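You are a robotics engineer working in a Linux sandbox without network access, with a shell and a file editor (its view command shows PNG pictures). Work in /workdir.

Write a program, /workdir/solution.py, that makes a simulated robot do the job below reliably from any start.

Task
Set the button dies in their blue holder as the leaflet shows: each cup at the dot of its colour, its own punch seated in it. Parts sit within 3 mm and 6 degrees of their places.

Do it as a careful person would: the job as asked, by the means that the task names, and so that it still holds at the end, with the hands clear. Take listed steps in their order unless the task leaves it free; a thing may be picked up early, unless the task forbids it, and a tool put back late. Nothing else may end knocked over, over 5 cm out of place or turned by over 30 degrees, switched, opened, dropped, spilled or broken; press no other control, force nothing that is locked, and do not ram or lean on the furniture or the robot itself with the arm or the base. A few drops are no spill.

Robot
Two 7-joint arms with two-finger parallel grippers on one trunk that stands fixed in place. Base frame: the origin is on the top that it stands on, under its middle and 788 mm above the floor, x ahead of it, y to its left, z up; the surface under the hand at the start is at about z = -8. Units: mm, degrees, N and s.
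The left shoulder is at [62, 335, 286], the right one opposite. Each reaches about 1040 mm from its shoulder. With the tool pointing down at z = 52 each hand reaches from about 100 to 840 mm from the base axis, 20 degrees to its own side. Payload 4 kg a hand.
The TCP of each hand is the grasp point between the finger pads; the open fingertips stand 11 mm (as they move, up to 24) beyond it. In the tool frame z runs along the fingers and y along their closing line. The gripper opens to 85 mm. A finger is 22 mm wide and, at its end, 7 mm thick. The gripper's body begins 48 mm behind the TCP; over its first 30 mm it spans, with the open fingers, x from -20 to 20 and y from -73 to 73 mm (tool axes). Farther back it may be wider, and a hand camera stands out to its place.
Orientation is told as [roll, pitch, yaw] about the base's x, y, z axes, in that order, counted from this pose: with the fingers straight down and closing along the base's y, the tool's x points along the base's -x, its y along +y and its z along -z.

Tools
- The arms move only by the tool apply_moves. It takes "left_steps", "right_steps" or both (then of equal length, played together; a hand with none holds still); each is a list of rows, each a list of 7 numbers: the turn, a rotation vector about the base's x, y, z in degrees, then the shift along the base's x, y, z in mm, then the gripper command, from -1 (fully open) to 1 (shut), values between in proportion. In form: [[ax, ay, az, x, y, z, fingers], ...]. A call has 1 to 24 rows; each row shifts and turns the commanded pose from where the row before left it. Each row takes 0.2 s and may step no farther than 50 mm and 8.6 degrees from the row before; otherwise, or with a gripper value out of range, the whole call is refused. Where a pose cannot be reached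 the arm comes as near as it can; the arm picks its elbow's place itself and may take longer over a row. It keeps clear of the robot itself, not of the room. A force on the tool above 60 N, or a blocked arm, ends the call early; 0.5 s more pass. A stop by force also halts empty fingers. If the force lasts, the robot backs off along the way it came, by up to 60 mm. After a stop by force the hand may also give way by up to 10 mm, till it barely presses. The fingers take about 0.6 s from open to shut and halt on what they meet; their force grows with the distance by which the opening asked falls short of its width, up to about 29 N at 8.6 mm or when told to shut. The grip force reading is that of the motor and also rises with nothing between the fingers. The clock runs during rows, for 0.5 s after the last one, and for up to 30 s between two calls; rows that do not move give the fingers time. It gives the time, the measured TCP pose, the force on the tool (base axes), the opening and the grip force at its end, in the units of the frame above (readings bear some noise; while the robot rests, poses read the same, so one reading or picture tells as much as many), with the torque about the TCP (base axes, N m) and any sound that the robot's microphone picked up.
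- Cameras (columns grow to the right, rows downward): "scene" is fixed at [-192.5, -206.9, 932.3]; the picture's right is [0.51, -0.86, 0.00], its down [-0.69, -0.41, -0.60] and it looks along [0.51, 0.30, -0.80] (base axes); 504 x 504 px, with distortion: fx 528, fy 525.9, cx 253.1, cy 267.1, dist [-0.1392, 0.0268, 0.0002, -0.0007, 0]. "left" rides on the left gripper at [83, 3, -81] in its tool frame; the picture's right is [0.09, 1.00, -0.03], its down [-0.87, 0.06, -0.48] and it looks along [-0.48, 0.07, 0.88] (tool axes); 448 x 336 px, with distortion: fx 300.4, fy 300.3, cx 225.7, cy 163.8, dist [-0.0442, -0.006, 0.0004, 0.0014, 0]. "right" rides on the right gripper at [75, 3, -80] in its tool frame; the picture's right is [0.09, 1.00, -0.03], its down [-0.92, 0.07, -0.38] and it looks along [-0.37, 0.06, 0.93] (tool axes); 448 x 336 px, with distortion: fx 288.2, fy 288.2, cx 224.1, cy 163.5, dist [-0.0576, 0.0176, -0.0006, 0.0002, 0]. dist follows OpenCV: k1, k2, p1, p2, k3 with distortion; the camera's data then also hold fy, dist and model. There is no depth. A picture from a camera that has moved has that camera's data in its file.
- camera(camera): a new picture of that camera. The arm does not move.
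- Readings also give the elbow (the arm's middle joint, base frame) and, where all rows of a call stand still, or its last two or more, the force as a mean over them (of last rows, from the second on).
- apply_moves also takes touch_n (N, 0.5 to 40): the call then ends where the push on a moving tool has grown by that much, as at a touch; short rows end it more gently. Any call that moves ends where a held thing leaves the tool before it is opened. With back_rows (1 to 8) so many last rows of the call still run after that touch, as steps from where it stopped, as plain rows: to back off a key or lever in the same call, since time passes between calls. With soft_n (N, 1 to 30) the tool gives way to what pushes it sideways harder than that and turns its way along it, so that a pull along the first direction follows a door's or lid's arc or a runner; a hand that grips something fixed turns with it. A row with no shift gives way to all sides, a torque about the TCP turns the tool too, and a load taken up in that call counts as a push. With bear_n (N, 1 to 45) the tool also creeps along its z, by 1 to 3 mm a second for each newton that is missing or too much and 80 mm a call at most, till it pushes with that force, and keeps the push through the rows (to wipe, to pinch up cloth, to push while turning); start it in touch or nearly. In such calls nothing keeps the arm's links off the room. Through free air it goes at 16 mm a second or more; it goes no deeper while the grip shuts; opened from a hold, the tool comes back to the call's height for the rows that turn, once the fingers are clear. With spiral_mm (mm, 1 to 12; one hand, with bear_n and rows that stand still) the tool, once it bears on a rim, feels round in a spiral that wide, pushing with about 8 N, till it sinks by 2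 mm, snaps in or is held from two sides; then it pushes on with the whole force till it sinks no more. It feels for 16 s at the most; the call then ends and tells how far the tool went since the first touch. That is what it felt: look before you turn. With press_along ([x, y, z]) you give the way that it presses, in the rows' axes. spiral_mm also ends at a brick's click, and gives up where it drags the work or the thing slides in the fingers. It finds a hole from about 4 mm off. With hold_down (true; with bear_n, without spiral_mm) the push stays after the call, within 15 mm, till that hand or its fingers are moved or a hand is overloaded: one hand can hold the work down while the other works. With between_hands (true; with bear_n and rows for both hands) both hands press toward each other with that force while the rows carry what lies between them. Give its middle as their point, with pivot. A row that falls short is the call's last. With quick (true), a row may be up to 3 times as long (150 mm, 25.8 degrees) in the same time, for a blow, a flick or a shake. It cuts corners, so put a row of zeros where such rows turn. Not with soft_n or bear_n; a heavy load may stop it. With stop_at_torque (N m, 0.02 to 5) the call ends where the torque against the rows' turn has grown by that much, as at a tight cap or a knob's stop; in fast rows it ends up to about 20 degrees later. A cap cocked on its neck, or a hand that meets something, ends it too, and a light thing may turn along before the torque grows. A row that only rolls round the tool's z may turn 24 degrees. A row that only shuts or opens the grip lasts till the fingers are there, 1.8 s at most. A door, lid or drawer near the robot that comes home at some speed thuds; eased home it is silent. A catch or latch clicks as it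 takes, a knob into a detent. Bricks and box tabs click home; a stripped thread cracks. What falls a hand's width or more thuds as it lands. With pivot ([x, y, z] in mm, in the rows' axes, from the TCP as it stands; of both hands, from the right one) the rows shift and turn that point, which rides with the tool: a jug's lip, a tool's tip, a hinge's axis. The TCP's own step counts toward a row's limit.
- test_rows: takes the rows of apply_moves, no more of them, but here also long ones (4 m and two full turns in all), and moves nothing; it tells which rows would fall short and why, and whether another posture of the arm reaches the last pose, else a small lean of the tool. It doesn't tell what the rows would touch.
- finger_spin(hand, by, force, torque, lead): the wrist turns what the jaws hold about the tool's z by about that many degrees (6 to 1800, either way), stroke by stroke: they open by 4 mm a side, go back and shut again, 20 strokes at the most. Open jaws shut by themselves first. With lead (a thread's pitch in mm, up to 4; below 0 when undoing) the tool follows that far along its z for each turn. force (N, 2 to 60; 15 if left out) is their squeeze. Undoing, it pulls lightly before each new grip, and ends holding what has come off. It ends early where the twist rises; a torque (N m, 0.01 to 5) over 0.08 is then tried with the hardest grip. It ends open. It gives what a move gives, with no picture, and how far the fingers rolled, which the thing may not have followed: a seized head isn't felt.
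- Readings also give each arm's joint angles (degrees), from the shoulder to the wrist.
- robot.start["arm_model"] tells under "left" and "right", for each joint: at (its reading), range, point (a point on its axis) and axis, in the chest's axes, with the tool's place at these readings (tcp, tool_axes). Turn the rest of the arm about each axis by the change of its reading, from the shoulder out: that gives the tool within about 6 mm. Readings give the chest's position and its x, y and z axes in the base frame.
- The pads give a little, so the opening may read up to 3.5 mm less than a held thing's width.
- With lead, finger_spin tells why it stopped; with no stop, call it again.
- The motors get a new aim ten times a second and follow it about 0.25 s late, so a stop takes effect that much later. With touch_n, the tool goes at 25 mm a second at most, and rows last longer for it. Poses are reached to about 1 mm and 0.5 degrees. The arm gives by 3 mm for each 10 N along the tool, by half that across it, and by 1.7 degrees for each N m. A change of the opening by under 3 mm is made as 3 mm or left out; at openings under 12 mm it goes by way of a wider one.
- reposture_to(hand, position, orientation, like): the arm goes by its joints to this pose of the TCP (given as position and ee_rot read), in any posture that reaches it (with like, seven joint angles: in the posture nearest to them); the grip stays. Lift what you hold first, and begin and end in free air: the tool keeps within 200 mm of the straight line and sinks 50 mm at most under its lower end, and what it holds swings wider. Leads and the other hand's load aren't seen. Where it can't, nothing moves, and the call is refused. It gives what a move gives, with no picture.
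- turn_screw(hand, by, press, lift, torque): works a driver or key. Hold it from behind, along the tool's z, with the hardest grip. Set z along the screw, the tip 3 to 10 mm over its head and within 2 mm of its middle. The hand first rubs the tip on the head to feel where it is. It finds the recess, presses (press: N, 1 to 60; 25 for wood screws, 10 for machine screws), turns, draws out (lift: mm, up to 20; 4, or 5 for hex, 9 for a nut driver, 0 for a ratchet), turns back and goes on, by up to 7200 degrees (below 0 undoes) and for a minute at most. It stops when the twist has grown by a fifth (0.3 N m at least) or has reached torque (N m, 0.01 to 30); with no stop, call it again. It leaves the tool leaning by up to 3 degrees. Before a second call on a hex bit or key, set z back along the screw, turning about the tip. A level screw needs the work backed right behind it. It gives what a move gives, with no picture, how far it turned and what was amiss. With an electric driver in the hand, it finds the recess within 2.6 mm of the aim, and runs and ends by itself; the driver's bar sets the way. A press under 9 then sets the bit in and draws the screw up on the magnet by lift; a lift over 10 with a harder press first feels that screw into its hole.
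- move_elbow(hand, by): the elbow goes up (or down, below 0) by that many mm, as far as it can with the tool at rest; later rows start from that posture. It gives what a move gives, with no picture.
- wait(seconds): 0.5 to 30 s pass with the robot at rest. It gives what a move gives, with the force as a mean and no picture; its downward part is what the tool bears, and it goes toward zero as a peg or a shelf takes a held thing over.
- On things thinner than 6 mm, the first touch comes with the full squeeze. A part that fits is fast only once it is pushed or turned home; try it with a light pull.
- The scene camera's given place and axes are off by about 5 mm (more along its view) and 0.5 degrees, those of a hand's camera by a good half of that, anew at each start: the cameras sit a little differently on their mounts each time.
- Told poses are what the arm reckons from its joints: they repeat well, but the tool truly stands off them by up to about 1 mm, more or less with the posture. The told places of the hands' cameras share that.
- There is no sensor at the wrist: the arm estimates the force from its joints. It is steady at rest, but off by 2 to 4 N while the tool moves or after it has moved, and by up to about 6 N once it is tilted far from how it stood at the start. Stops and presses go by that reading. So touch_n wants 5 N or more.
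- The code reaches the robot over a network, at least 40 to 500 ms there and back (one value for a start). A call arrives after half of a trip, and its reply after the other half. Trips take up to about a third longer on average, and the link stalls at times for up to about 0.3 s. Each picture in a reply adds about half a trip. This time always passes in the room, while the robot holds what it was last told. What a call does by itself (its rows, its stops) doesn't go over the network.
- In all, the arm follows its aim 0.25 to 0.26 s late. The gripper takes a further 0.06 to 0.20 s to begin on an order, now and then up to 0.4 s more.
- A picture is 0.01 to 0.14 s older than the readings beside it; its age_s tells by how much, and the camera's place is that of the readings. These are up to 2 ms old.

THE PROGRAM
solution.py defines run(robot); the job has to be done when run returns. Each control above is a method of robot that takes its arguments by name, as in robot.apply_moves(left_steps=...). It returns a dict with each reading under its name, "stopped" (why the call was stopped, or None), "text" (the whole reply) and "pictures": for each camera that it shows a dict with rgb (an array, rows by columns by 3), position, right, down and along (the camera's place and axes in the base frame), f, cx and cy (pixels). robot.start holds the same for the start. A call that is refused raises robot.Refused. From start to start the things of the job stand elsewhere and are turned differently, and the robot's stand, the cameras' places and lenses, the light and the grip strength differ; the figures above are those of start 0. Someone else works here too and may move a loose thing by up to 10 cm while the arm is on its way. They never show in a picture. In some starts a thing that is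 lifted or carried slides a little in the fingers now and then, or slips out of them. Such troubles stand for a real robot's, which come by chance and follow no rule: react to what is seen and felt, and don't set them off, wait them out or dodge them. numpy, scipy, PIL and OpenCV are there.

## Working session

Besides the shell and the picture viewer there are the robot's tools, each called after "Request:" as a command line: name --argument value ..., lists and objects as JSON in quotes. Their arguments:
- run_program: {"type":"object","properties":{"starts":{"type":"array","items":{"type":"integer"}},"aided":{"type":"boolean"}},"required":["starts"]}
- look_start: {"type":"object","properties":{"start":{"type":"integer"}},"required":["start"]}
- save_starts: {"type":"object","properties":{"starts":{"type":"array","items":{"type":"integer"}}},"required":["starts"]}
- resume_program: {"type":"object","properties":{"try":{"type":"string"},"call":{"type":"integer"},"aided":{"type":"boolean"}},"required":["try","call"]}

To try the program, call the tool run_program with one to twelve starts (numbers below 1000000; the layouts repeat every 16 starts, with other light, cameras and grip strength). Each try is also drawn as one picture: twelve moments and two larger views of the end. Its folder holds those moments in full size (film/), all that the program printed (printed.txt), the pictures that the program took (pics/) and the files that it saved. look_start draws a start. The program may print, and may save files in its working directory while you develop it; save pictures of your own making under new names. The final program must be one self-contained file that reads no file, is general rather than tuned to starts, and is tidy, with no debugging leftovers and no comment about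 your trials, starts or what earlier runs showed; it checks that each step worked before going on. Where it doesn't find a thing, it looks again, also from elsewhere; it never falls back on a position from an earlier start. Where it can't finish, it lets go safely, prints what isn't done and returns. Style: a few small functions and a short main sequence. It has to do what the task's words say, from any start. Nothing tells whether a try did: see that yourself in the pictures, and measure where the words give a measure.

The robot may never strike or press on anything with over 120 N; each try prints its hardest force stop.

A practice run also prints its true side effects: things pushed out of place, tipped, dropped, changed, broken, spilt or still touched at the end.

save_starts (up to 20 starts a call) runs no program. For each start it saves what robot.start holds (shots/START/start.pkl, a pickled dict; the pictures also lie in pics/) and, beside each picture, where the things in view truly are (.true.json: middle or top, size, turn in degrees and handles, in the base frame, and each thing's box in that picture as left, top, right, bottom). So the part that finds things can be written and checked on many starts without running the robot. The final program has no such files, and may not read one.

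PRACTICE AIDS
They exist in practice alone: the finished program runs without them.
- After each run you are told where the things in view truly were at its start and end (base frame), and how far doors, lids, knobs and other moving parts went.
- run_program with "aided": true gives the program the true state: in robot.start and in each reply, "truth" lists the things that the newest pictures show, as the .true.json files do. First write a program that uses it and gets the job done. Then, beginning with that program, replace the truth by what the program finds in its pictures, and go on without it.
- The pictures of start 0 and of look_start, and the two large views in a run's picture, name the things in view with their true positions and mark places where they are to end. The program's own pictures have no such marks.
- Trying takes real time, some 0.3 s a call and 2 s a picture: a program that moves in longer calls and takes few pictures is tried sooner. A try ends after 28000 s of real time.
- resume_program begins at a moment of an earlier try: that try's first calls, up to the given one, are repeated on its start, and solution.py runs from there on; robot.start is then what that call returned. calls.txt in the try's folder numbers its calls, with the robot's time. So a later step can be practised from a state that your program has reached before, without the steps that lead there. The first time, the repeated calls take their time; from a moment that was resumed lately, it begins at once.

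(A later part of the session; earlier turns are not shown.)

View /workdir/v/a.jpg

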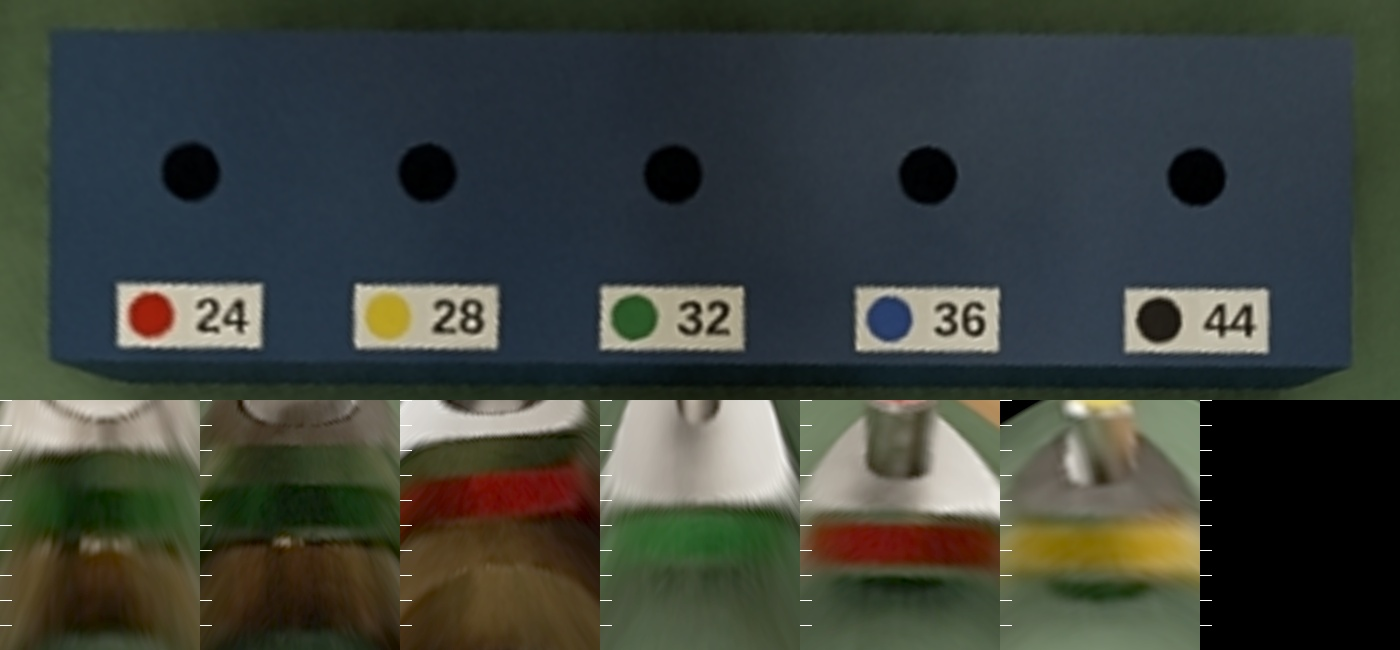

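```bash
cd /workdir; cat > aided.py <<'E'
import numpy as np, pickle
from scipy.spatial.transform import Rotation as Rot
UP=np.array([0,0,1.])
def turn(yaw,lean=(0,0)):
    return Rot.from_rotvec([lean[0],lean[1],0],degrees=True)*Rot.from_euler('z',yaw,degrees=True)
def heading(a): return np.array([np.cos(np.radians(a)),np.sin(np.radians(a)),0])
def bearing(v): return np.degrees(np.arctan2(v[1],v[0]))
LOG=[];T={}
class Arm:
    def __init__(s,robot,side):
        s.robot=robot;s.side=side;s.grip=-1;s.reply=robot.start
        s.base=np.array([*robot.start['arm_model'][side]['point'][0][:2],robot.start['chest position'][2]]); s.sign=1 if side=='right' else -1
        s.sync()
        pic=robot.start['pictures'][side]
        s.eye=s.rot.inv().apply(pic['position']-s.pos); s.gaze=s.rot.inv().apply(pic['along']-.1*pic['down'])
    pos=property(lambda s:np.array(s.reply[s.side+'_position'],float))
    rot=property(lambda s:Rot.from_euler('xyz',s.reply[s.side+'_ee_rot'],degrees=True))
    opening=property(lambda s:s.reply[s.side+'_opening'])
    def sync(s): s.aim=(s.pos,s.rot)
    def angles(s,p,rot):
        lean=Rot.align_vectors([rot.apply(UP)],[UP])[0]; az=bearing(p-s.base)
        return np.array([az+((lean.inv()*rot).as_rotvec(degrees=True)[2]-az)%360,*lean.as_rotvec(degrees=True)[:2]])
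    def rows(s,poses,step=45):
        out=[];a=s.aim
        for b in poses:
            u,v=s.angles(*a),s.angles(*b);d=b[0]-a[0]
            n=int(max(np.linalg.norm(d)/step,np.linalg.norm(v-u)/7.5))+1
            A=Rot.concatenate([turn(w[0],w[1:]) for w in np.linspace(u,v,n+1)])
            out+=[[*map(float,w),*map(float,d/n),s.grip] for w in (A[1:]*A[:-1].inv()).as_rotvec(degrees=True)];a=b
        return out
    def say(s,t=''):
        r=s.reply;k=s.side
        print(t,k[0],'t',r['clock'],'p',r[k+'_position'],r[k+'_ee_rot'],'F',r[k+'_force'],'o',r[k+'_opening'],r[k+'_gripper_force'],'J',[int(j) for j in r[k+'_joint angles']],r['stopped'] or '',[l for l in r['text'].split('\n') if 'sound' in l or 'short' in l or 'heard' in l] or '')
    def go(s,p,rot=None,step=45,**kw):
        goal=(np.array(p,float),s.aim[1] if rot is None else rot);rows=s.rows([goal],step)
        for i in range(0,len(rows),24):
            s.reply=s.robot.apply_moves(**{s.side+'_steps':rows[i:i+24]},**kw)
            if s.reply['stopped']:break
        s.aim=goal
        ok=not s.reply['stopped'] and np.linalg.norm(s.pos-goal[0])<2.5 and (s.rot*goal[1].inv()).magnitude()<.03
        if not ok: s.sync()
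        s.say(('go %s' if ok else 'SHORT %s')%np.round(p,1))
        if not ok and not s.reply['stopped']: print(s.reply['text'][:300].replace('\n',' | '),[k for k in s.reply if 'left' not in k and 'right' not in k])
        return ok
    def jaw(s,mm):
        s.grip=float(np.clip(1-2*mm/85,-1,1)); s.reply=s.robot.apply_moves(**{s.side+'_steps':[[0]*6+[s.grip]]}); s.say('jaw %s'%mm)
    def pic(s,name):
        r=s.robot.camera(camera=s.side)
        t={t['name']:t for t in (r['truth']['things'] if isinstance(r['truth'],dict) else r['truth'])}
        for n in t:
            if n in T and 'die' in n and np.linalg.norm(np.subtract(t[n]['centre'],T[n]['centre']))>2 and n[:-4] not in name: print('MOVED',n,T[n]['centre'],t[n]['centre'])
            if n[:-4] in name and 'die' in n: print('  TRUE',name,t[n]['centre'],'rel',np.round(s.rot.inv().apply(t[n]['centre']-s.pos),1),'tilt',t[n]['tilt'],'was',T.get(n,{}).get('centre'))
        T.update(t)
        LOG.append(dict(name=name,side=s.side,pic=r['pictures'][s.side],truth=dict(T),seen=list(t),pos=s.pos,rot=s.rot.as_matrix(),opening=s.opening))
    def look(s,name,target,yaw,dist,lean=(0,0)):
        for extra in (0,5,-5,10,-10,15,-15,20,-20,25,-25,30):
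            rot=turn(yaw,np.array(lean)-extra*heading(bearing(target-s.base)+90)[:2])
            p=target-rot.apply(s.eye+dist*s.gaze)
            if 270<np.linalg.norm(p+310*rot.apply(UP)-s.base)<690:break
        s.go(p,rot);s.pic(name)
    def grasp_rot(s,p,yaw0):
        c=[]
        for dy in range(-15,120,15):
            for tilt in range(-25,26,5):
                yaw=yaw0+s.sign*dy;rot=turn(yaw,tilt*heading(yaw+90)[:2])
                reach=np.linalg.norm(p+55*UP+310*rot.apply(UP)-s.base)
                if not 260<reach<700 or abs(s.angles(p,rot)[0]-bearing(p-s.base)-180)>150: continue
                gap=10
                for n,t in T.items():
                    if n.endswith(' die') and np.linalg.norm(t['centre'][:2]-p[:2])>5:
                        d=abs(turn(yaw).inv().apply(t['centre']-p))[:2]-[11,(1-s.grip)*85/4+8]
                        gap=min(gap,np.linalg.norm(d.clip(0))-t['size'][0]/2)
                c.append((abs(dy)/15+abs(tilt)/5-gap,len(c),rot,dy,tilt,gap))
        for k in sorted(c)[:25]:
            r=s.robot.test_rows(**{s.side+'_steps':s.rows([(p+55*UP,k[2]),(p,k[2])],200)[:24]})
            print('test',k[3:],{a:b for a,b in r.items() if a!='text'},r['text'])
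            if 'short' not in r['text'] or 'no row' in r['text'] or 'none' in r['text']: break
        return k[2]
def job(robot):
    L=Arm(robot,'left');R=Arm(robot,'right')
    park=lambda a:a.go([330,-a.sign*540,420],turn(a.sign*270))
    L.go([330,560,420],turn(0))
    for A,kind in ((R,'cup'),(L,'punch')):
        if A is L: A.go([300,150,330],turn(0))
        A.look('find',np.array([270,40,40.]),0,330)
        h=T['die holder'];H=np.array([*h['centre'][:2],h['foot_top_z'][1]]);y0=h['yaw']+90;sc=h['size'][0]/261;ex,ey=heading(y0),heading(y0+90)
        side=y0-90*A.sign
        A.look('cal',H+40*ey,y0,230,-15*ex[:2]);A.look('cal',H-40*ey,y0,230,15*ex[:2])
        A.look('cal',H+70*ex,side,230);A.look('cal',H-70*ex,side,230);A.look('cal',H,side,150)
        C=H+A.sign*220*ey
        A.look('survey',C,side,250);A.look('survey',C,y0,250);A.look('survey',C-A.sign*70*ey,y0-45*A.sign,250)
        for col,al in zip(['black','blue','green','yellow','red'][::A.sign],[-99.3,-45.4,5.6,54.8,102.1][::A.sign]):
            n=f'{col} {kind}'
            for attempt in range(2):
                t=T[n+' die'];w=t['size'][0] if kind=='cup' else 11
                top=lambda:np.array([*T[n+' die']['centre'][:2],T[n+' die']['foot_top_z'][1]])+11*UP
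                A.grip=1-2*(w+18)/85
                for k in range(3):
                    p=top();rot=A.grasp_rot(p,side);A.go([*p[:2],H[2]+(80 if kind=='cup' else 105)],rot);A.pic('pre '+n)
                    if np.linalg.norm(top()-p)<2:break
                    print('MOVED',n,p,top())
                if T[n+' die']['tilt']>10: print('LYING',T[n+' die']);A.look('lying '+n,p,y0,200);break
                A.go(p+22*UP);A.go(p,step=5,touch_n=8);A.jaw(0);off=rot.inv().apply(A.pos-p);A.pic('grip '+n)
                zc=H[2]+(80 if kind=='cup' else 105)
                A.go([*p[:2],zc],step=15)
                h=T['die holder'];H=np.array([*h['centre'][:2],h['foot_top_z'][1]]);y0=h['yaw']+90;ex,ey=heading(y0),heading(y0+90)
                seat=H+sc*(5.5*ex+al*ey+(19 if kind=='cup' else 47.5)*UP)+11*UP
                rot=turn(side-A.angles(p,rot)[0])*rot;seat+=rot.apply(off)
                if A.opening>w-4 and not A.reply['stopped']: A.go([*seat[:2],zc],rot,step=30)
                if A.opening<w-4 or A.reply['stopped']:
                    print('LOST',n,A.reply['text'][:300].replace('\n','|'));A.robot.wait(seconds=1);A.pic('lost '+n);A.jaw(85);A.go([*A.pos[:2],zc+20]);A.look('lost '+n,np.array([*A.pos[:2],30]),y0,250);continue
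                A.pic('hover '+n)
                A.go(seat+20*UP);A.go(seat-3*UP,step=2,touch_n=6)
                print('TOUCH',n,np.round(A.pos-seat,1))
                if A.pos[2]-seat[2]>3:
                    A.reply=robot.apply_moves(**{A.side+'_steps':[[0]*6+[1]]*2},bear_n=8,spiral_mm=6,press_along=[0,0,-1]);A.sync();A.say('spiral');print('SPIRAL',n,np.round(A.pos-seat,1))
                A.jaw(w+14);A.go([*A.aim[0][:2],zc+15]);A.pic('done '+n);break
        A.grip=-1;A.look('end',H,y0,250)
        A.go([300,-A.sign*150,330],turn(0));A.go([330,-A.sign*540,420],turn(0))
def run(robot):
    T.update({t['name']:t for t in (robot.start['truth']['things'] if isinstance(robot.start['truth'],dict) else robot.start['truth'])})
    try: job(robot)
    finally: pickle.dump(LOG,open('log.pkl','wb'))
E
# park with the wrist roll kept off its limit
sed -i 's/A.go(\[330,-A.sign\*540,420\],turn(0))/A.go([330,-A.sign*540,420],turn(-90*A.sign))/; s/L.go(\[330,560,420\],turn(0))/L.go([330,560,420],turn(180))/; s/if A is L: A.go(\[300,150,330\],turn(0))/if A is L: A.go([320,150,330],turn(60))/; s/A.go(\[300,-A.sign\*150,330\],turn(0))/A.go([320,-A.sign*150,330],turn(-60*A.sign))/' aided.py; cp aided.py solution.py
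```

```text
(no output)
```

Request:
run_program --starts '[2,8]' --aided true

```text
start 2: the program ran to its end; ended at 345 s after 278 calls; force stops 0; side effects: none; picture: runs/006_start2/film.png
truly, at the start (base frame, mm): red cup die middle [324.0, 276.0, 36.0], turned -99.0 degrees; red punch die middle [154.0, -171.0, 35.0], turned 19.0 degrees; yellow cup die middle [193.0, 224.0, 36.0], turned 135.0 degrees; yellow punch die middle [231.0, -190.0, 35.0], turned 117.0 degrees; green cup die middle [204.0, 294.0, 36.0], turned -122.0 degrees; green punch die middle [183.0, -214.0, 35.0], turned 5.0 degrees; blue cup die middle [259.0, 250.0, 36.0], turned -26.0 degrees; blue punch die middle [248.0, -264.0, 35.0], turned -157.0 degrees; black cup die middle [312.0, 201.0, 36.0], turned -99.0 degrees; black punch die middle [105.0, -232.0, 35.0], turned -89.0 degrees; die set leaflet middle [463.0, 97.0, 124.0], turned -99.0 degrees; starch bottle trigger middle [507.0, -187.0, 171.0], turned to -0.0 degrees (shut 0.0, open 20.0); iron heat dial middle [440.0, 404.0, 70.0], turned to 0.0 degrees (shut 0.0, open 270.0); die holder middle [230.0, 21.0, 28.0], turned -99.0 degrees; green work board middle [225.0, 22.0, 12.0], turned -99.0 degrees; iron middle [425.0, 406.0, 67.0], turned -9.0 degrees
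truly, at the end (base frame, mm): red cup die middle [251.0, 126.0, 41.0], turned -98.0 degrees; red punch die middle [251.0, 126.0, 70.0], turned 19.0 degrees; yellow cup die middle [244.0, 77.0, 41.0], turned 136.0 degrees; yellow punch die middle [243.0, 77.0, 70.0], turned 116.0 degrees; green cup die middle [236.0, 27.0, 41.0], turned -123.0 degrees; green punch die middle [236.0, 27.0, 70.0], turned 4.0 degrees; blue cup die middle [227.0, -26.0, 41.0], turned -25.0 degrees; blue punch die middle [227.0, -26.0, 70.0], turned -155.0 degrees; black cup die middle [317.0, 57.0, 34.0], turned -98.0 degrees; black punch die middle [105.0, -232.0, 35.0], turned -89.0 degrees; presser foot lever middle [257.0, -593.0, 177.0], turned to 48.0 degrees (shut 0.0, open 50.0); sewing machine needle bar middle [238.0, -641.0, 151.0], slid to 0.0 (shut 0.0, open 24.0); iron heat dial middle [440.0, 404.0, 70.0], turned to 0.0 degrees (shut 0.0, open 270.0); bobbin winder spindle middle [404.0, -476.0, 35.0], turned to -0.0 degrees (shut 0.0, open 360.0); bobbin winder start key middle [369.0, -440.0, 33.0], slid to -0.0 (shut 0.0, open 2.0); sewing machine middle [247.0, -760.0, 151.0], turned -99.0 degrees
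truly, parts that move: starch bottle trigger turns from 0 (shut) to 20 (open) degrees: -0 at the start, -0 to -0 on the way, -0 at the end; iron heat dial turns from 0 (shut) to 270 (open) degrees: 0 at the start, 0 to 0 on the way, 0 at the end; bobbin winder start key slides from 0 (shut) to 2 (open) mm: -0 at the start, -0 to -0 on the way, -0 at the end; presser foot lever turns from 0 (shut) to 50 (open) degrees: 48 at the start, 48 to 48 on the way, 48 at the end; sewing machine needle bar slides from 0 (shut) to 24 (open) mm: 0 at the start, 0 to 0 on the way, 0 at the end; bobbin winder spindle turns from 0 (shut) to 360 (open) degrees: -0 at the start, -0 to -0 on the way, -0 at the end
, 'chest position', 'chest axes', 'truth', 'pictures']
LOST black punch clock: 328.6|left_position: [113.5, -217.7, 142.1]|left_ee_rot: [0.0, 18.6, 81.2]|left_force: [-0.6, -1.7, -0.4]|left_ft_torque: [0.32, 0.03, 0.3]|left_opening: 0.0|left_gripper_force: 51.9|left_joint angles: [72.2, 32.6, -13.2, 99.6, 3.7, 30.7, 13.6]|left_elbow: [133.8, 116.9, 641.1]|left hand out 
  TRUE lost black punch [105.0, -232.0, 35.0] rel [  19.5    6.2 -106.4] tilt 0 was [105.0, -232.0, 35.0]
jaw 85 l t 332.3 p [113.5, -217.7, 142.1] [0.0, 18.6, 81.2] F [-0.6, -1.6, -0.3] o 85.2 0.0 J [72, 32, -13, 99, 3, 30, 13]  
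SHORT [ 113.5 -217.7  164. ] l t 333.3 p [113.4, -217.7, 142.1] [0.0, 18.6, 81.2] F [-0.6, -1.7, -0.3] o 85.2 0.1 J [72, 32, -13, 99, 3, 30, 13]  ['left hand out of reach, approached as far as the arm can: row 1 (row 1: the arm would meet the other arm; short by 22.0 mm and 0.0 degrees)']
clock: 333.3 | left_position: [113.4, -217.7, 142.1] | left_ee_rot: [0.0, 18.6, 81.2] | left_force: [-0.6, -1.7, -0.3] | left_ft_torque: [0.3, 0.04, 0.3] | left_opening: 85.2 | left_gripper_force: 0.1 | left_joint angles: [72.2, 32.6, -13.2, 99.6, 3.7, 30.7, 13.6] | left_elbow: [133.8, 116.9, 641.1] | left hand out o ['stopped', 'text', 'clock', 'chest position', 'chest axes', 'truth', 'pictures']
SHORT [ 106.5 -217.7  179. ] l t 334.3 p [113.4, -217.7, 142.1] [0.0, 18.6, 81.2] F [-0.6, -1.7, -0.3] o 85.2 0.0 J [72, 32, -13, 99, 3, 30, 13]  ['left hand out of reach, approached as far as the arm can: row 1 (row 1: the arm would meet the other arm; short by 3.0 mm and 7.0 degrees)']
clock: 334.3 | left_position: [113.4, -217.7, 142.1] | left_ee_rot: [0.0, 18.6, 81.2] | left_force: [-0.6, -1.7, -0.3] | left_ft_torque: [0.32, 0.03, 0.31] | left_opening: 85.2 | left_gripper_force: 0.0 | left_joint angles: [72.2, 32.6, -13.2, 99.6, 3.7, 30.7, 13.6] | left_elbow: [133.8, 116.9, 641.1] | left hand out ['stopped', 'text', 'clock', 'chest position', 'chest axes', 'truth', 'pictures']
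  TRUE lost black punch [105.0, -232.0, 35.0] rel [  19.5    6.1 -106.4] tilt 0 was [105.0, -232.0, 35.0]
go [223.1  21.  188. ] l t 338.1 p [221.9, 21.6, 187.5] [-0.1, 0.0, -9.3] F [-2.3, -2.1, -0.8] o 85.2 0.0 J [30, 18, -40, 113, 15, 52, 110]  
go [320 150 330] l t 341.3 p [319.9, 150.2, 330.6] [-0.3, 0.1, 60.0] F [-1.4, -2.0, -0.7] o 85.2 0.1 J [10, 1, -24, 100, 0, 77, 84]  
go [330 540 420] l t 344.7 p [330.0, 539.1, 419.6] [0.2, -0.1, 89.7] F [-1.8, -1.3, 0.9] o 85.2 0.1 J [-21, 3, 17, 82, 0, 94, 129]

start 8: the program ran to its end; ended at 308 s after 216 calls; force stops 0; side effects: none; picture: runs/006_start8/film.png
truly, at the start (base frame, mm): red cup die middle [337.0, 373.0, 35.0], turned 166.0 degrees; red punch die middle [372.0, -65.0, 34.0], turned -48.0 degrees; yellow cup die middle [224.0, 297.0, 35.0], turned -87.0 degrees; yellow punch die middle [243.0, -60.0, 34.0], turned 147.0 degrees; green cup die middle [220.0, 366.0, 35.0], turned -97.0 degrees; green punch die middle [310.0, -123.0, 34.0], turned 172.0 degrees; blue cup die middle [281.0, 335.0, 35.0], turned -87.0 degrees; blue punch die middle [364.0, -159.0, 34.0], turned -13.0 degrees; black cup die middle [341.0, 300.0, 35.0], turned -87.0 degrees; iron heat dial middle [406.0, 529.0, 70.0], turned to 0.0 degrees (shut 0.0, open 270.0); starch bottle trigger middle [631.0, -24.0, 171.0], turned to -0.0 degrees (shut 0.0, open 20.0); die holder middle [299.0, 112.0, 27.0], turned -87.0 degrees; iron middle [391.0, 528.0, 67.0], turned 3.0 degrees; green work board middle [294.0, 112.0, 12.0], turned -87.0 degrees; starch bottle middle [609.0, -45.0, 104.0], turned -135.0 degrees; die set leaflet middle [492.0, 233.0, 124.0], turned -87.0 degrees
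truly, at the end (base frame, mm): red cup die middle [298.0, 216.0, 40.0], turned 165.0 degrees; red punch die middle [298.0, 216.0, 68.0], turned -48.0 degrees; yellow cup die middle [300.0, 168.0, 40.0], turned -86.0 degrees; yellow punch die middle [300.0, 168.0, 68.0], turned 147.0 degrees; green cup die middle [302.0, 118.0, 40.0], turned -96.0 degrees; green punch die middle [302.0, 118.0, 68.0], turned 173.0 degrees; blue cup die middle [305.0, 66.0, 40.0], turned -87.0 degrees; blue punch die middle [306.0, 67.0, 68.0], turned -13.0 degrees; black cup die middle [308.0, 12.0, 40.0], turned -84.0 degrees; black punch die middle [307.0, 11.0, 68.0], turned -167.0 degrees; sewing machine start key middle [404.0, -531.0, 169.0], slid to -0.0 (shut 0.0, open 2.0); presser foot lever middle [433.0, -485.0, 177.0], turned to 48.0 degrees (shut 0.0, open 50.0); sewing machine needle bar middle [424.0, -535.0, 151.0], slid to 0.0 (shut 0.0, open 24.0); sewing machine presser bar middle [447.0, -536.0, 108.0], slid to 12.0 (shut 0.0, open 12.0); iron heat dial middle [406.0, 529.0, 70.0], turned to 0.0 degrees (shut 0.0, open 270.0); sewing machine middle [457.0, -650.0, 151.0], turned -87.0 degrees
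truly, parts that move: iron heat dial turns from 0 (shut) to 270 (open) degrees: 0 at the start, 0 to 0 on the way, 0 at the end; starch bottle trigger turns from 0 (shut) to 20 (open) degrees: -0 at the start, -0 to -0 on the way, -0 at the end; bobbin winder spindle turns from 0 (shut) to 360 (open) degrees: -0 at the start, -0 to -0 on the way, -0 at the end; sewing machine start key slides from 0 (shut) to 2 (open) mm: -0 at the start, -0 to -0 on the way, -0 at the end; presser foot lever turns from 0 (shut) to 50 (open) degrees: 48 at the start, 48 to 48 on the way, 48 at the end; sewing machine needle bar slides from 0 (shut) to 24 (open) mm: 0 at the start, 0 to 0 on the way, 0 at the end; sewing machine presser bar slides from 0 (shut) to 12 (open) mm: 12 at the start, 12 to 12 on the way, 12 at the end
7, -28, 82, 18, 64, 92]  
test (0, 0, 10) {'stopped': None, 'every row is in reach': '', 'truth': [], 'pictures': {}} every row is in reach
go [ 265. -148.  143.] l t 285.8 p [263.6, -147.2, 142.5] [-0.1, 0.0, 93.0] F [0.8, 0.0, -0.7] o 29.2 0.1 J [64, 37, -4, 85, 3, 57, 17]  
  TRUE pre black punch [265.0, -148.0, 34.0] rel [  -0.9   -1.2 -108.5] tilt 0 was [265.0, -148.0, 34.0]
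go [ 265. -148.   86.] l t 286.8 p [264.3, -147.8, 85.8] [-0.1, 0.0, 92.8] F [1.1, 0.8, -0.4] o 29.2 0.0 J [64, 41, -3, 88, 2, 49, 18]  
go [ 265. -148.   64.] l t 288.4 p [263.7, -147.5, 63.2] [-0.1, 0.0, 92.9] F [1.5, -0.3, -1.2] o 29.2 0.0 J [64, 44, -3, 89, 3, 46, 17]  
jaw 0 l t 289.6 p [263.8, -147.5, 63.2] [-0.1, 0.0, 92.9] F [2.1, 0.1, -1.6] o 11.1 58.5 J [64, 43, -3, 89, 3, 46, 17]  
  TRUE grip black punch [264.0, -148.0, 34.0] rel [ -0.5  -0.1 -29.2] tilt 0 was [265.0, -148.0, 34.0]
go [ 265. -148.  143.] l t 291.4 p [264.2, -146.9, 142.7] [0.0, 0.0, 92.9] F [0.6, -0.7, -3.9] o 11.1 58.3 J [64, 37, -4, 85, 3, 57, 18]  
go [307.7  11.7 143. ] l t 293.2 p [306.1, 12.2, 142.7] [0.0, 0.0, 92.9] F [1.5, 1.1, -2.9] o 11.1 58.9 J [49, 24, -3, 109, 1, 46, 33]  
  TRUE hover black punch [306.0, 12.0, 114.0] rel [ -0.2   0.1 -28.7] tilt 0 was [264.0, -148.0, 34.0]
go [307.7  11.7 116.6] l t 294.1 p [306.2, 12.4, 115.7] [0.0, -0.1, 92.8] F [0.1, 1.8, -3.0] o 11.1 58.8 J [49, 27, -3, 110, 2, 41, 32]  
SHORT [307.7  11.7  93.6] l t 297.2 p [307.2, 11.9, 97.1] [-0.1, -0.1, 92.8] F [1.2, -0.3, -2.9] o 11.1 58.7 J [49, 29, -3, 111, 2, 38, 32] stopped in row 12 (left hand): the force on the tool changed by as much as was asked; the commanded pose now lies on the row's line, as far along as the tool got 
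TOUCH black punch [-0.5  0.2  0.5]
jaw 25 l t 298.2 p [306.9, 11.8, 97.1] [-0.1, 0.0, 92.8] F [0.3, -0.4, -0.7] o 25.5 0.1 J [49, 29, -3, 112, 2, 38, 32]  
go [307.2  11.9 158. ] l t 299.9 p [306.7, 11.9, 156.9] [-0.1, -0.1, 92.8] F [0.8, 0.6, -0.5] o 25.5 0.1 J [49, 23, -4, 107, 2, 49, 32]  
  TRUE done black punch [307.0, 11.0, 68.0] rel [ -1.1  -0.1 -88.9] tilt 0 was [306.0, 12.0, 114.0]
go [288.2 108.9 187.6] l t 302.9 p [287.3, 109.3, 187.5] [0.3, 0.0, 3.2] F [2.6, -0.4, -2.0] o 85.1 0.0 J [22, 12, -25, 118, 7, 50, 124]  
go [320 150 330] l t 305.2 p [319.6, 151.1, 330.3] [0.1, 0.1, 60.5] F [0.3, 0.1, -2.1] o 85.1 0.0 J [17, 1, -17, 100, 0, 77, 84]  
go [330 540 420] l t 307.7 p [328.5, 540.7, 419.7] [0.2, 0.2, 90.4] F [-0.7, -0.6, -1.9] o 85.1 0.1 J [-16, 3, 24, 82, -1, 94, 129]
```

```bash
cd /workdir; for D in runs/006_start2 runs/006_start8; do echo == $D; grep -E "TOUCH|SPIRAL|MOVED|LOST|LYING|TRUE (grip|hover|lost)" $D/printed.txt | cut -c1-110 | head -50; done; grep -n -m1 -A28 "pre black cup" runs/006_start2/printed.txt | cut -c1-330; grep "^test" runs/006_start2/printed.txt | grep -v "every row" | cut -c1-500 | head -4; grep -h -o "out of reach.*" runs/006_start*/printed.txt | cut -c1-200| head -4
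```

```text
== runs/006_start2
  TRUE grip black cup [312.0, 201.0, 36.0] rel [ -1.3   0.6 -27.7] tilt 0 was [312.0, 201.0, 36.0]
LOST black cup clock: 39.0|left_position: [329.7, 559.4, 418.6]|left_ee_rot: [-0.3, -0.1, -179.9]|left_force: 
  TRUE lost black cup [313.0, 201.0, 36.0] rel [ -0.    1.9 -83.5] tilt 0 was [312.0, 201.0, 36.0]
  TRUE lost black cup [313.0, 201.0, 36.0] rel [  17.6   -0.9 -146.2] tilt 0 was [313.0, 201.0, 36.0]
  TRUE grip black cup [313.0, 201.0, 36.0] rel [  1.4   0.3 -28.1] tilt 1 was [313.0, 201.0, 36.0]
LOST black cup clock: 60.7|left_position: [329.6, 559.5, 418.5]|left_ee_rot: [-0.3, -0.1, -179.9]|left_force: 
  TRUE lost black cup [249.0, 69.0, 55.0] rel [-63.5  -8.4 -64.7] tilt 47 was [313.0, 201.0, 36.0]
  TRUE lost black cup [249.0, 69.0, 55.0] rel [   7.3   62.  -126.1] tilt 47 was [249.0, 69.0, 55.0]
  TRUE grip blue cup [260.0, 250.0, 36.0] rel [  0.6   0.8 -28. ] tilt 0 was [259.0, 250.0, 36.0]
  TRUE hover blue cup [229.0, -27.0, 90.0] rel [  0.8   0.3 -29.2] tilt 0 was [260.0, 250.0, 36.0]
MOVED black cup die [249.0, 69.0, 55.0] [317.0, 57.0, 34.0]
TOUCH blue cup [ 1.   0.1 16.2]
SPIRAL blue cup [-1.8  0.2  0.5]
  TRUE grip green cup [205.0, 294.0, 36.0] rel [ -0.    0.6 -28.3] tilt 0 was [204.0, 294.0, 36.0]
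  TRUE hover green cup [238.0, 26.0, 89.0] rel [ -0.    1.1 -29.8] tilt 0 was [205.0, 294.0, 36.0]
TOUCH green cup [ 0.2  0.2 16.4]
SPIRAL green cup [-1.9  0.5  0.6]
  TRUE grip yellow cup [193.0, 224.0, 36.0] rel [ -0.2   0.2 -27.5] tilt 0 was [193.0, 224.0, 36.0]
  TRUE hover yellow cup [245.0, 76.0, 91.0] rel [  0.7   0.2 -28.9] tilt 0 was [193.0, 224.0, 36.0]
TOUCH yellow cup [ 0.6  0.4 16. ]
SPIRAL yellow cup [-2.6  0.6  0.3]
  TRUE grip red cup [325.0, 276.0, 36.0] rel [ -0.5   1.  -27.9] tilt 0 was [324.0, 276.0, 36.0]
  TRUE hover red cup [253.0, 126.0, 90.0] rel [ -0.4   0.6 -28.7] tilt 0 was [325.0, 276.0, 36.0]
TOUCH red cup [ 0.5  0.5 16. ]
SPIRAL red cup [-2.8  1.2 -0.1]
  TRUE grip red punch [154.0, -171.0, 35.0] rel [ -0.2  -0.  -29.4] tilt 0 was [154.0, -171.0, 35.0]
  TRUE hover red punch [252.0, 127.0, 114.0] rel [  0.7   0.3 -29.6] tilt 0 was [154.0, -171.0, 35.0]
TOUCH red punch [-1.4 -0.1  0. ]
  TRUE grip yellow punch [231.0, -190.0, 35.0] rel [ -0.1   0.6 -29.9] tilt 1 was [231.0, -190.0, 35.0]
  TRUE hover yellow punch [246.0, 78.0, 111.0] rel [  0.2  -0.6 -33.3] tilt 0 was [231.0, -190.0, 35.0]
TOUCH yellow punch [ 0.7  0.4 11.4]
SPIRAL yellow punch [-2.2 -0.6  2.6]
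  TRUE grip green punch [183.0, -213.0, 35.0] rel [  1.1   0.1 -30.4] tilt 0 was [183.0, -214.0, 35.0]
  TRUE hover green punch [238.0, 27.0, 114.0] rel [  0.9  -0.4 -30.1] tilt 1 was [183.0, -213.0, 35.0]
TOUCH green punch [-0.5 -0.   0. ]
  TRUE grip blue punch [249.0, -264.0, 35.0] rel [ -0.    0.3 -29.9] tilt 0 was [248.0, -264.0, 35.0]
  TRUE hover blue punch [231.0, -27.0, 110.0] rel [ -0.6  -0.3 -35.4] tilt 0 was [249.0, -264.0, 35.0]
TOUCH blue punch [ 1.1 -0.3 13.6]
SPIRAL blue punch [-2.7  0.7  4.7]
  TRUE grip black punch [105.0, -232.0, 35.0] rel [  19.1    6.2 -105.6] tilt 0 was [105.0, -232.0, 35.0]
LOST black punch clock: 308.7|left_position: [113.5, -217.7, 141.3]|left_ee_rot: [0.0, 18.5, 81.2]|left_force:
  TRUE lost black punch [105.0, -232.0, 35.0] rel [  19.1    6.2 -105.7] tilt 0 was [105.0, -232.0, 35.0]
  TRUE lost black punch [105.0, -232.0, 35.0] rel [  19.5    6.2 -106.6] tilt 0 was [105.0, -232.0, 35.0]
  TRUE grip black punch [105.0, -232.0, 35.0] rel [  19.5    6.2 -106.4] tilt 0 was [105.0, -232.0, 35.0]
LOST black punch clock: 328.6|left_position: [113.5, -217.7, 142.1]|left_ee_rot: [0.0, 18.6, 81.2]|left_force:
  TRUE lost black punch [105.0, -232.0, 35.0] rel [  19.5    6.2 -106.4] tilt 0 was [105.0, -232.0, 35.0]
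  TRUE lost black punch [105.0, -232.0, 35.0] rel [  19.5    6.1 -106.4] tilt 0 was [105.0, -232.0, 35.0]
== runs/006_start8
  TRUE grip black cup [341.0, 300.0, 35.0] rel [  3.4  -0.1 -28.6] tilt 0 was [341.0, 300.0, 35.0]
  TRUE hover black cup [311.0, 12.0, 89.0] rel [  3.5  -0.1 -29.3] tilt 0 was [341.0, 300.0, 35.0]
TOUCH black cup [-0.2  0.5 14. ]
SPIRAL black cup [-2.2  0.6  0.5]
  TRUE grip blue cup [281.0, 335.0, 35.0] rel [  2.8  -0.4 -27.5] tilt 0 was [281.0, 335.0, 35.0]
  TRUE hover blue cup [306.0, 67.0, 90.0] rel [  2.9  -0.2 -28.2] tilt 0 was [281.0, 335.0, 35.0]
TOUCH blue cup [-0.6  0.   0.4]
  TRUE grip green cup [219.0, 366.0, 35.0] rel [  4.1  -0.7 -25.7] tilt 0 was [220.0, 366.0, 35.0]
  TRUE hover green cup [301.0, 118.0, 90.0] rel [  3.3  -0.6 -26.3] tilt 1 was [219.0, 366.0, 35.0]
TOUCH green cup [-0.4 -0.2  3.8]
SPIRAL green cup [-0.5  0.1  0.1]
  TRUE grip yellow cup [224.0, 297.0, 35.0] rel [  0.   -0.5 -29.4] tilt 0 was [224.0, 297.0, 35.0]
  TRUE hover yellow cup [302.0, 168.0, 89.0] rel [ -0.2   0.2 -29.8] tilt 0 was [224.0, 297.0, 35.0]
TOUCH yellow cup [ 0.7  0.5 15.8]
SPIRAL yellow cup [-1.5 -0.1  0.5]
  TRUE grip red cup [336.0, 373.0, 35.0] rel [  5.4  -0.2 -24.5] tilt 0 was [337.0, 373.0, 35.0]
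  TRUE hover red cup [297.0, 217.0, 83.0] rel [  8.6  -0.7 -35.6] tilt 1 was [336.0, 373.0, 35.0]
TOUCH red cup [ 0.7  0.4 10.4]
SPIRAL red cup [ 0.4 -0.8 10.4]
  TRUE grip red punch [372.0, -65.0, 34.0] rel [  0.   -0.1 -31.9] tilt 0 was [372.0, -65.0, 34.0]
  TRUE hover red punch [298.0, 217.0, 113.0] rel [  0.   -0.8 -31.5] tilt 0 was [372.0, -65.0, 34.0]
TOUCH red punch [-0.8 -0.3  0.6]
  TRUE grip yellow punch [243.0, -60.0, 34.0] rel [  0.7  -0.4 -29.9] tilt 0 was [243.0, -60.0, 34.0]
  TRUE hover yellow punch [301.0, 168.0, 113.0] rel [  0.9  -0.8 -30.2] tilt 0 was [243.0, -60.0, 34.0]
TOUCH yellow punch [-0.3 -0.3  0.3]
  TRUE grip green punch [310.0, -123.0, 34.0] rel [  0.3   0.3 -30.2] tilt 0 was [310.0, -123.0, 34.0]
  TRUE hover green punch [304.0, 118.0, 114.0] rel [  0.7   0.6 -30.3] tilt 0 was [310.0, -123.0, 34.0]
TOUCH green punch [ 0.1 -0.5  8.5]
SPIRAL green punch [-2.7 -1.7  0.8]
  TRUE grip blue punch [364.0, -159.0, 34.0] rel [  0.6   0.1 -30.5] tilt 0 was [364.0, -159.0, 34.0]
  TRUE hover blue punch [306.0, 67.0, 113.0] rel [  1.2   0.1 -30.5] tilt 0 was [364.0, -159.0, 34.0]
TOUCH blue punch [-0.3  0.1  0.3]
  TRUE grip black punch [250.0, -150.0, 34.0] rel [  0.2  -0.3 -30. ] tilt 0 was [249.0, -150.0, 34.0]
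LOST black punch clock: 275.8|left_position: [249.5, -150.0, 140.1]|left_ee_rot: [0.0, 0.0, 92.9]|left_force: 
  TRUE lost black punch [265.0, -148.0, 34.0] rel [   1.2  -15.6 -106.1] tilt 0 was [250.0, -150.0, 34.0]
  TRUE grip black punch [264.0, -148.0, 34.0] rel [ -0.5  -0.1 -29.2] tilt 0 was [265.0, -148.0, 34.0]
  TRUE hover black punch [306.0, 12.0, 114.0] rel [ -0.2   0.1 -28.7] tilt 0 was [264.0, -148.0, 34.0]
TOUCH black punch [-0.5  0.2  0.5]
13:  TRUE pre black cup [312.0, 201.0, 36.0] rel [  0.    1.1 -83. ] tilt 0 was [312.0, 201.0, 36.0]
14-go [312. 201.  86.] r t 33.3 p [311.3, 200.6, 86.0] [0.0, -0.1, -99.0] F [-0.9, 0.6, 0.3] o 58.4 0.1 J [69, 49, 9, 72, -8, 58, 22]  
15-go [312. 201.  64.] r t 35.1 p [311.1, 200.0, 63.6] [0.0, -0.1, -98.9] F [-1.0, 0.6, 1.1] o 58.4 0.1 J [70, 51, 10, 73, -9, 56, 23]  
16-jaw 0 r t 37.0 p [311.2, 199.9, 63.7] [0.1, -0.1, -98.9] F [-1.2, 0.5, 0.5] o 39.6 64.1 J [70, 51, 10, 73, -9, 56, 23]  
17-  TRUE grip black cup [312.0, 201.0, 36.0] rel [ -1.3   0.6 -27.7] tilt 0 was [312.0, 201.0, 36.0]
18-SHORT [312. 201. 119.] r t 39.0 p [310.9, 201.0, 119.5] [0.1, 0.2, -99.0] F [-0.6, 0.1, -0.3] o 0.0 22.3 J [70, 46, 10, 70, -8, 62, 22] stopped in row 4 (right hand): the held thing left the tool; the commanded pose is now the measured one 
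19-LOST black cup clock: 39.0|left_position: [329.7, 559.4, 418.6]|left_ee_rot: [-0.3, -0.1, -179.9]|left_force: [-1.7, -2.0, 0.5]|left_ft_torque: [0.32, -0.37, 0.15]|left_opening: 85.2|left_gripper_force: 0.0|left_joint angles: [-20.1, 5.1, 23.0, 80.9, -1.7, 94.2, 42.8]|left_elbow: [95.9, 349.0, 705.1]|right_positio
20-  TRUE lost black cup [313.0, 201.0, 36.0] rel [ -0.    1.9 -83.5] tilt 0 was [312.0, 201.0, 36.0]
21-jaw 85 r t 42.8 p [310.9, 200.9, 119.3] [0.1, 0.1, -99.0] F [-1.3, 0.0, -1.5] o 85.2 0.1 J [70, 47, 10, 70, -8, 63, 22]  
22-go [310.9 200.9 139. ] r t 43.8 p [311.0, 200.7, 138.7] [0.1, 0.1, -99.0] F [-0.8, 1.4, -0.8] o 85.2 0.1 J [70, 45, 10, 69, -8, 65, 22]  
23-go [294.8 204.2 181.3] r t 47.2 p [295.3, 204.7, 182.1] [0.0, -0.2, -9.0] F [0.0, 0.0, -0.8] o 85.2 0.0 J [61, 43, -10, 65, 8, 71, 99]  
24-  TRUE lost black cup [313.0, 201.0, 36.0] rel [  17.6   -0.9 -146.2] tilt 0 was [313.0, 201.0, 36.0]
25-test (0, 0, 10) {'stopped': None, 'every row is in reach': '', 'truth': [{'name': 'red cup die', 'centre': [324.0, 276.0, 36.0], 'size': [24.0, 24.0, 36.0], 'yaw': -99.0, 'tilt': 0, 'foot_top_z': [18.0, 53.0]}, {'name': 'red punch die', 'centre': [154.0, -171.0, 35.0], 'size': [24.0, 24.0, 39.0], 'yaw': 19.0, 'tilt': 0, 'foot
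26-go [313. 201. 119.] r t 51.3 p [313.8, 202.2, 119.4] [0.2, 0.0, -99.2] F [-0.7, -0.1, 0.0] o 58.4 0.1 J [69, 47, 10, 69, -8, 63, 22]  
27-  TRUE pre black cup [313.0, 201.0, 36.0] rel [  1.3  -0.9 -83.4] tilt 0 was [313.0, 201.0, 36.0]
28-go [313. 201.  86.] r t 52.8 p [313.1, 202.1, 85.8] [-0.1, -0.1, -99.0] F [-1.2, 0.6, 0.0] o 58.4 0.0 J [69, 49, 9, 71, -8, 59, 22]  
29-go [313. 201.  64.] r t 54.6 p [313.3, 202.3, 64.0] [-0.1, -0.1, -99.0] F [-1.0, 0.7, -0.2] o 58.4 0.1 J [69, 51, 9, 72, -8, 56, 22]  
30-jaw 0 r t 56.5 p [313.0, 202.5, 64.1] [-0.1, -0.1, -99.0] F [-3.0, 1.1, -0.2] o 39.6 64.4 J [69, 51, 9, 72, -8, 56, 22]  
31-  TRUE grip black cup [313.0, 201.0, 36.0] rel [  1.4   0.3 -28.1] tilt 1 was [313.0, 201.0, 36.0]
32-go [313. 201. 119.] r t 58.6 p [313.3, 201.5, 119.4] [-0.1, -0.2, -99.0] F [-0.1, 0.1, -1.5] o 39.6 64.5 J [69, 47, 9, 69, -7, 63, 21]  
33-SHORT [219.4 -81.4 119. ] r t 60.7 p [247.4, 4.7, 119.5] [0.0, 0.2, -98.9] F [-0.7, 0.5, -0.5] o 0.0 36.8 J [67, 24, 9, 114, -6, 40, 26] stopped in row 8 (right hand): the held thing left the tool; the commanded pose is now the measured one 
34-LOST black cup clock: 60.7|left_position: [329.6, 559.5, 418.5]|left_ee_rot: [-0.3, -0.1, -179.9]|left_force: [-1.6, -2.0, 0.4]|left_ft_torque: [0.31, -0.35, 0.17]|left_opening: 85.2|left_gripper_force: 0.0|left_joint angles: [-20.1, 5.2, 23.0, 80.9, -1.8, 94.2, 42.8]|left_elbow: [95.9, 349.0, 705.1]|right_positio
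35-  TRUE lost black cup [249.0, 69.0, 55.0] rel [-63.5  -8.4 -64.7] tilt 47 was [313.0, 201.0, 36.0]
36-jaw 85 r t 64.5 p [247.2, 4.5, 119.2] [-0.1, 0.1, -98.9] F [-0.6, -0.5, -0.8] o 85.2 0.1 J [67, 25, 9, 114, -6, 40, 26]  
37-go [247.2   4.5 139. ] r t 65.5 p [247.3, 4.2, 139.9] [0.0, 0.2, -99.0] F [0.5, 1.4, -1.0] o 85.2 0.0 J [67, 22, 9, 113, -5, 44, 26]  
38-go [231.1   7.7 181.3] r t 68.7 p [232.0, 8.5, 180.9] [0.2, 0.1, -9.2] F [-0.8, 0.6, -0.6] o 85.2 0.2 J [52, 19, -12, 109, 5, 51, 102]  
39-  TRUE lost black cup [249.0, 69.0, 55.0] rel [   7.3   62.  -126.1] tilt 47 was [249.0, 69.0, 55.0]
40-test (0, 0, 10) {'stopped': None, 'every row is in reach': '', 'truth': [{'name': 'red cup die', 'centre': [324.0, 276.0, 36.0], 'size': [24.0, 24.0, 36.0], 'yaw': -99.0, 'tilt': 0, 'foot_top_z': [18.0, 53.0]}, {'name': 'red punch die', 'centre': [154.0, -171.0, 35.0], 'size': [24.0, 24.0, 39.0], 'yaw': 19.0, 'tilt': 0, 'foot
41-go [259. 250. 119.] r t 72.9 p [258.3, 250.0, 118.9] [-0.1, -0.3, -99.1] F [-1.0, 0.1, -0.8] o 53.2 0.1 J [75, 50, 10, 62, -8, 67, 15]  
test (0, 0, 10) {'stopped': None, 'left hand would fall short': 'row 2, 3 (row 2: the arm would meet the other arm; short by 45.0 mm and 0.0 degrees; no clear posture reaches the last pose from here; it does with the tool turned by [-30.0, 5.0, 0.0] degrees about the base axes)', 'truth': [{'name': 'red cup die', 'centre': [251.0, 126.0, 41.0], 'size': [24.0, 24.0, 36.0], 'yaw': -98.0, 'tilt': 0, 'foot_top_z': [24.0, 59.0]}, {'name': 'red punch die', 'centre': [251.0, 126.0, 70.0], 'size': [24.0
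test (-15, 0, 10) {'stopped': None, 'left hand would fall short': 'row 3, 4 (row 3: the arm would meet the other arm; short by 42.0 mm and 3.0 degrees; no clear posture reaches the last pose from here; it does with the tool turned by [-12.0, 9.0, 0.0] degrees about the base axes)', 'truth': [{'name': 'red cup die', 'centre': [251.0, 126.0, 41.0], 'size': [24.0, 24.0, 36.0], 'yaw': -98.0, 'tilt': 0, 'foot_top_z': [24.0, 59.0]}, {'name': 'red punch die', 'centre': [251.0, 126.0, 70.0], 'size': [24
test (0, -5, 10) {'stopped': None, 'left hand would fall short': 'row 2, 3 (row 2: the arm would meet the other arm; short by 50.0 mm and 1.0 degrees; no clear posture reaches the last pose from here; it does with the tool turned by [-30.0, 5.0, 0.0] degrees about the base axes)', 'truth': [{'name': 'red cup die', 'centre': [251.0, 126.0, 41.0], 'size': [24.0, 24.0, 36.0], 'yaw': -98.0, 'tilt': 0, 'foot_top_z': [24.0, 59.0]}, {'name': 'red punch die', 'centre': [251.0, 126.0, 70.0], 'size': [24.
test (0, 5, 10) {'stopped': None, 'left hand would fall short': 'row 2, 3 (row 2: the arm would meet the other arm; short by 39.0 mm and 1.0 degrees; no clear posture reaches the last pose from here; it does with the tool turned by [-24.0, -18.0, 2.0] degrees about the base axes)', 'truth': [{'name': 'red cup die', 'centre': [251.0, 126.0, 41.0], 'size': [24.0, 24.0, 36.0], 'yaw': -98.0, 'tilt': 0, 'foot_top_z': [24.0, 59.0]}, {'name': 'red punch die', 'centre': [251.0, 126.0, 70.0], 'size': [24
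out of reach, approached as far as the arm can: row 6 (row 6: the arm would meet the other arm; short by 17.0 mm and 1.0 degrees)']
out of reach, approached as far as the arm can: row 1 (row 1: the arm would meet the other arm; short by 28.0 mm and 0.0 degrees)']
out of reach, approached as far as the arm can: row 1 (row 1: the arm would meet the other arm; short by 4.0 mm and 0.0 degrees)']
out of reach, approached as far as the arm can: row 1 (row 1: the arm would meet the other arm; short by 8.0 mm and 0.0 degrees)']
```

```bash
cd /workdir; python3 - <<'E'
s=open('aided.py').read()
i=s.index("    def grasp_rot");j=s.index("def job")
s=s[:i]+'''    def spheres(s,w):
        half=[(x,w/2+3.5,z,3.5) for x in (-7.5,0,7.5) for z in (20,11)]+[(0,w/2+6,-8,11),(0,w/2+14,-28,16),(0,53,-65,20),(55,30,-165,25)]
        pts=half+[(x,-y,z,r) for x,y,z,r in half]+[(0,0,-68,20),(0,0,-120,42),(0,0,-180,45),(0,0,-245,45),(0,0,-310,50)]
        pts=np.array(pts,float)*[-1,1,-1,1]
        return np.vstack([pts,[*(s.eye-12*s.gaze),28]])
    def grasp_rot(s,p,yaw0,H,ex):
        c=[];S=s.spheres((1-s.grip)*85/2)
        O=[[*t['centre'][:2],t['foot_top_z'][1],t['size'][0]/2] for n,t in T.items() if n.endswith(' die') and np.linalg.norm(t['centre'][:2]-p[:2])>5]
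        O=np.array(O+[[60,330,700,65],[60,-330,700,65],[0,0,700,60]])
        for dy in range(-165,166,15):
            for tilt in range(-25,26,5):
                yaw=yaw0+s.sign*dy;rot=turn(yaw,tilt*heading(yaw+90)[:2]);q=tcp(p,rot)
                reach=np.linalg.norm(q+55*UP+310*rot.apply(UP)-s.base)
                if not 260<reach<705 or abs((yaw-bearing(p-s.base))%360-180)>150: continue
                P=q+rot.apply(S[:,:3])
                d=np.stack([np.linalg.norm(P[:,None,:2]-O[:,:2],axis=2)-O[:,3],P[:,None,2]-O[:,2]])
                gap=min(8,(np.linalg.norm(d.clip(0),axis=0).min(1)-S[:,3]).min(),((P-H-100*ex+45*UP)@(.5*UP-.866*ex)-S[:,3]).min())
                c.append((abs(dy)/30+abs(tilt)/5-gap,len(c),rot,dy,tilt,gap))
        for k in sorted(c)[:25]:
            q=tcp(p,k[2])
            r=s.robot.test_rows(**{s.side+'_steps':s.rows([(q+60*UP,k[2]),(q,k[2])],2000,45)})
            print('test',k[3:],r['text'][:100])
            if 'short' not in r['text']: break
        return k[2]
def tcp(low,rot):
    b=rot.apply(UP)
    return low+UP*(8*b[2]+11*np.hypot(*b[:2]))+15.8*b
'''+s[j:]
s=s.replace("def rows(s,poses,step=45)","def rows(s,poses,step=45,deg=7.5)").replace("(v-u)/7.5","(v-u)/deg")
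s=s.replace("])+11*UP\n","])-deep*UP\n").replace("))*UP)+11*UP","XX").replace("*UP)+11*UP","*UP)-deep*UP")
s=s.replace("            n=f'{col} {kind}'\n","            n=f'{col} {kind}';deep=sc*(19 if kind=='cup' else 15)-2.5\n")
s=s.replace("rot=A.grasp_rot(p,side);A.go([*p[:2],H[2]+(80 if kind=='cup' else 105)],rot)","rot=A.grasp_rot(p,side,H,ex);q=tcp(p,rot);A.go([*q[:2],H[2]+(80 if kind=='cup' else 100)],rot)")
s=s.replace("A.go(p+22*UP);A.go(p,step=5,touch_n=8)","A.go(q+25*UP);A.go(q,step=5,touch_n=8)").replace(";A.pic('grip '+n)","").replace("A.go([*p[:2],zc],step=15)","A.go([*q[:2],zc],step=15)")
s=s.replace("zc=H[2]+(80 if kind=='cup' else 105)","zc=H[2]+(75 if kind=='cup' else 88)").replace("rot,step=30)","rot,step=20)").replace("A.go(seat+20*UP);A.go(seat-3*UP,step=2,touch_n=6)","A.go(seat-3*UP,step=2.5,touch_n=6)")
s=s.replace("seat=H+sc*(5.5*ex","seat=H+sc*(4.5*ex").replace("for attempt in range(2)","for attempt in range(3)")
s=s.replace("    try: job(robot)","    import sys;sys.stdout=open('out.txt','w',1)\n    try: job(robot)")
open('aided.py','w').write(s)
E
grep -n "deep" aided.py | cut -c1-160; cp aided.py solution.py
```

```text
102:            n=f'{col} {kind}';deep=sc*(19 if kind=='cup' else 15)-2.5
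105:                top=lambda:np.array([*T[n+' die']['centre'][:2],T[n+' die']['foot_top_z'][1]])-deep*UP
116:                seat=H+sc*(4.5*ex+al*ey+(19 if kind=='cup' else 47.5)*UP)-deep*UP
```

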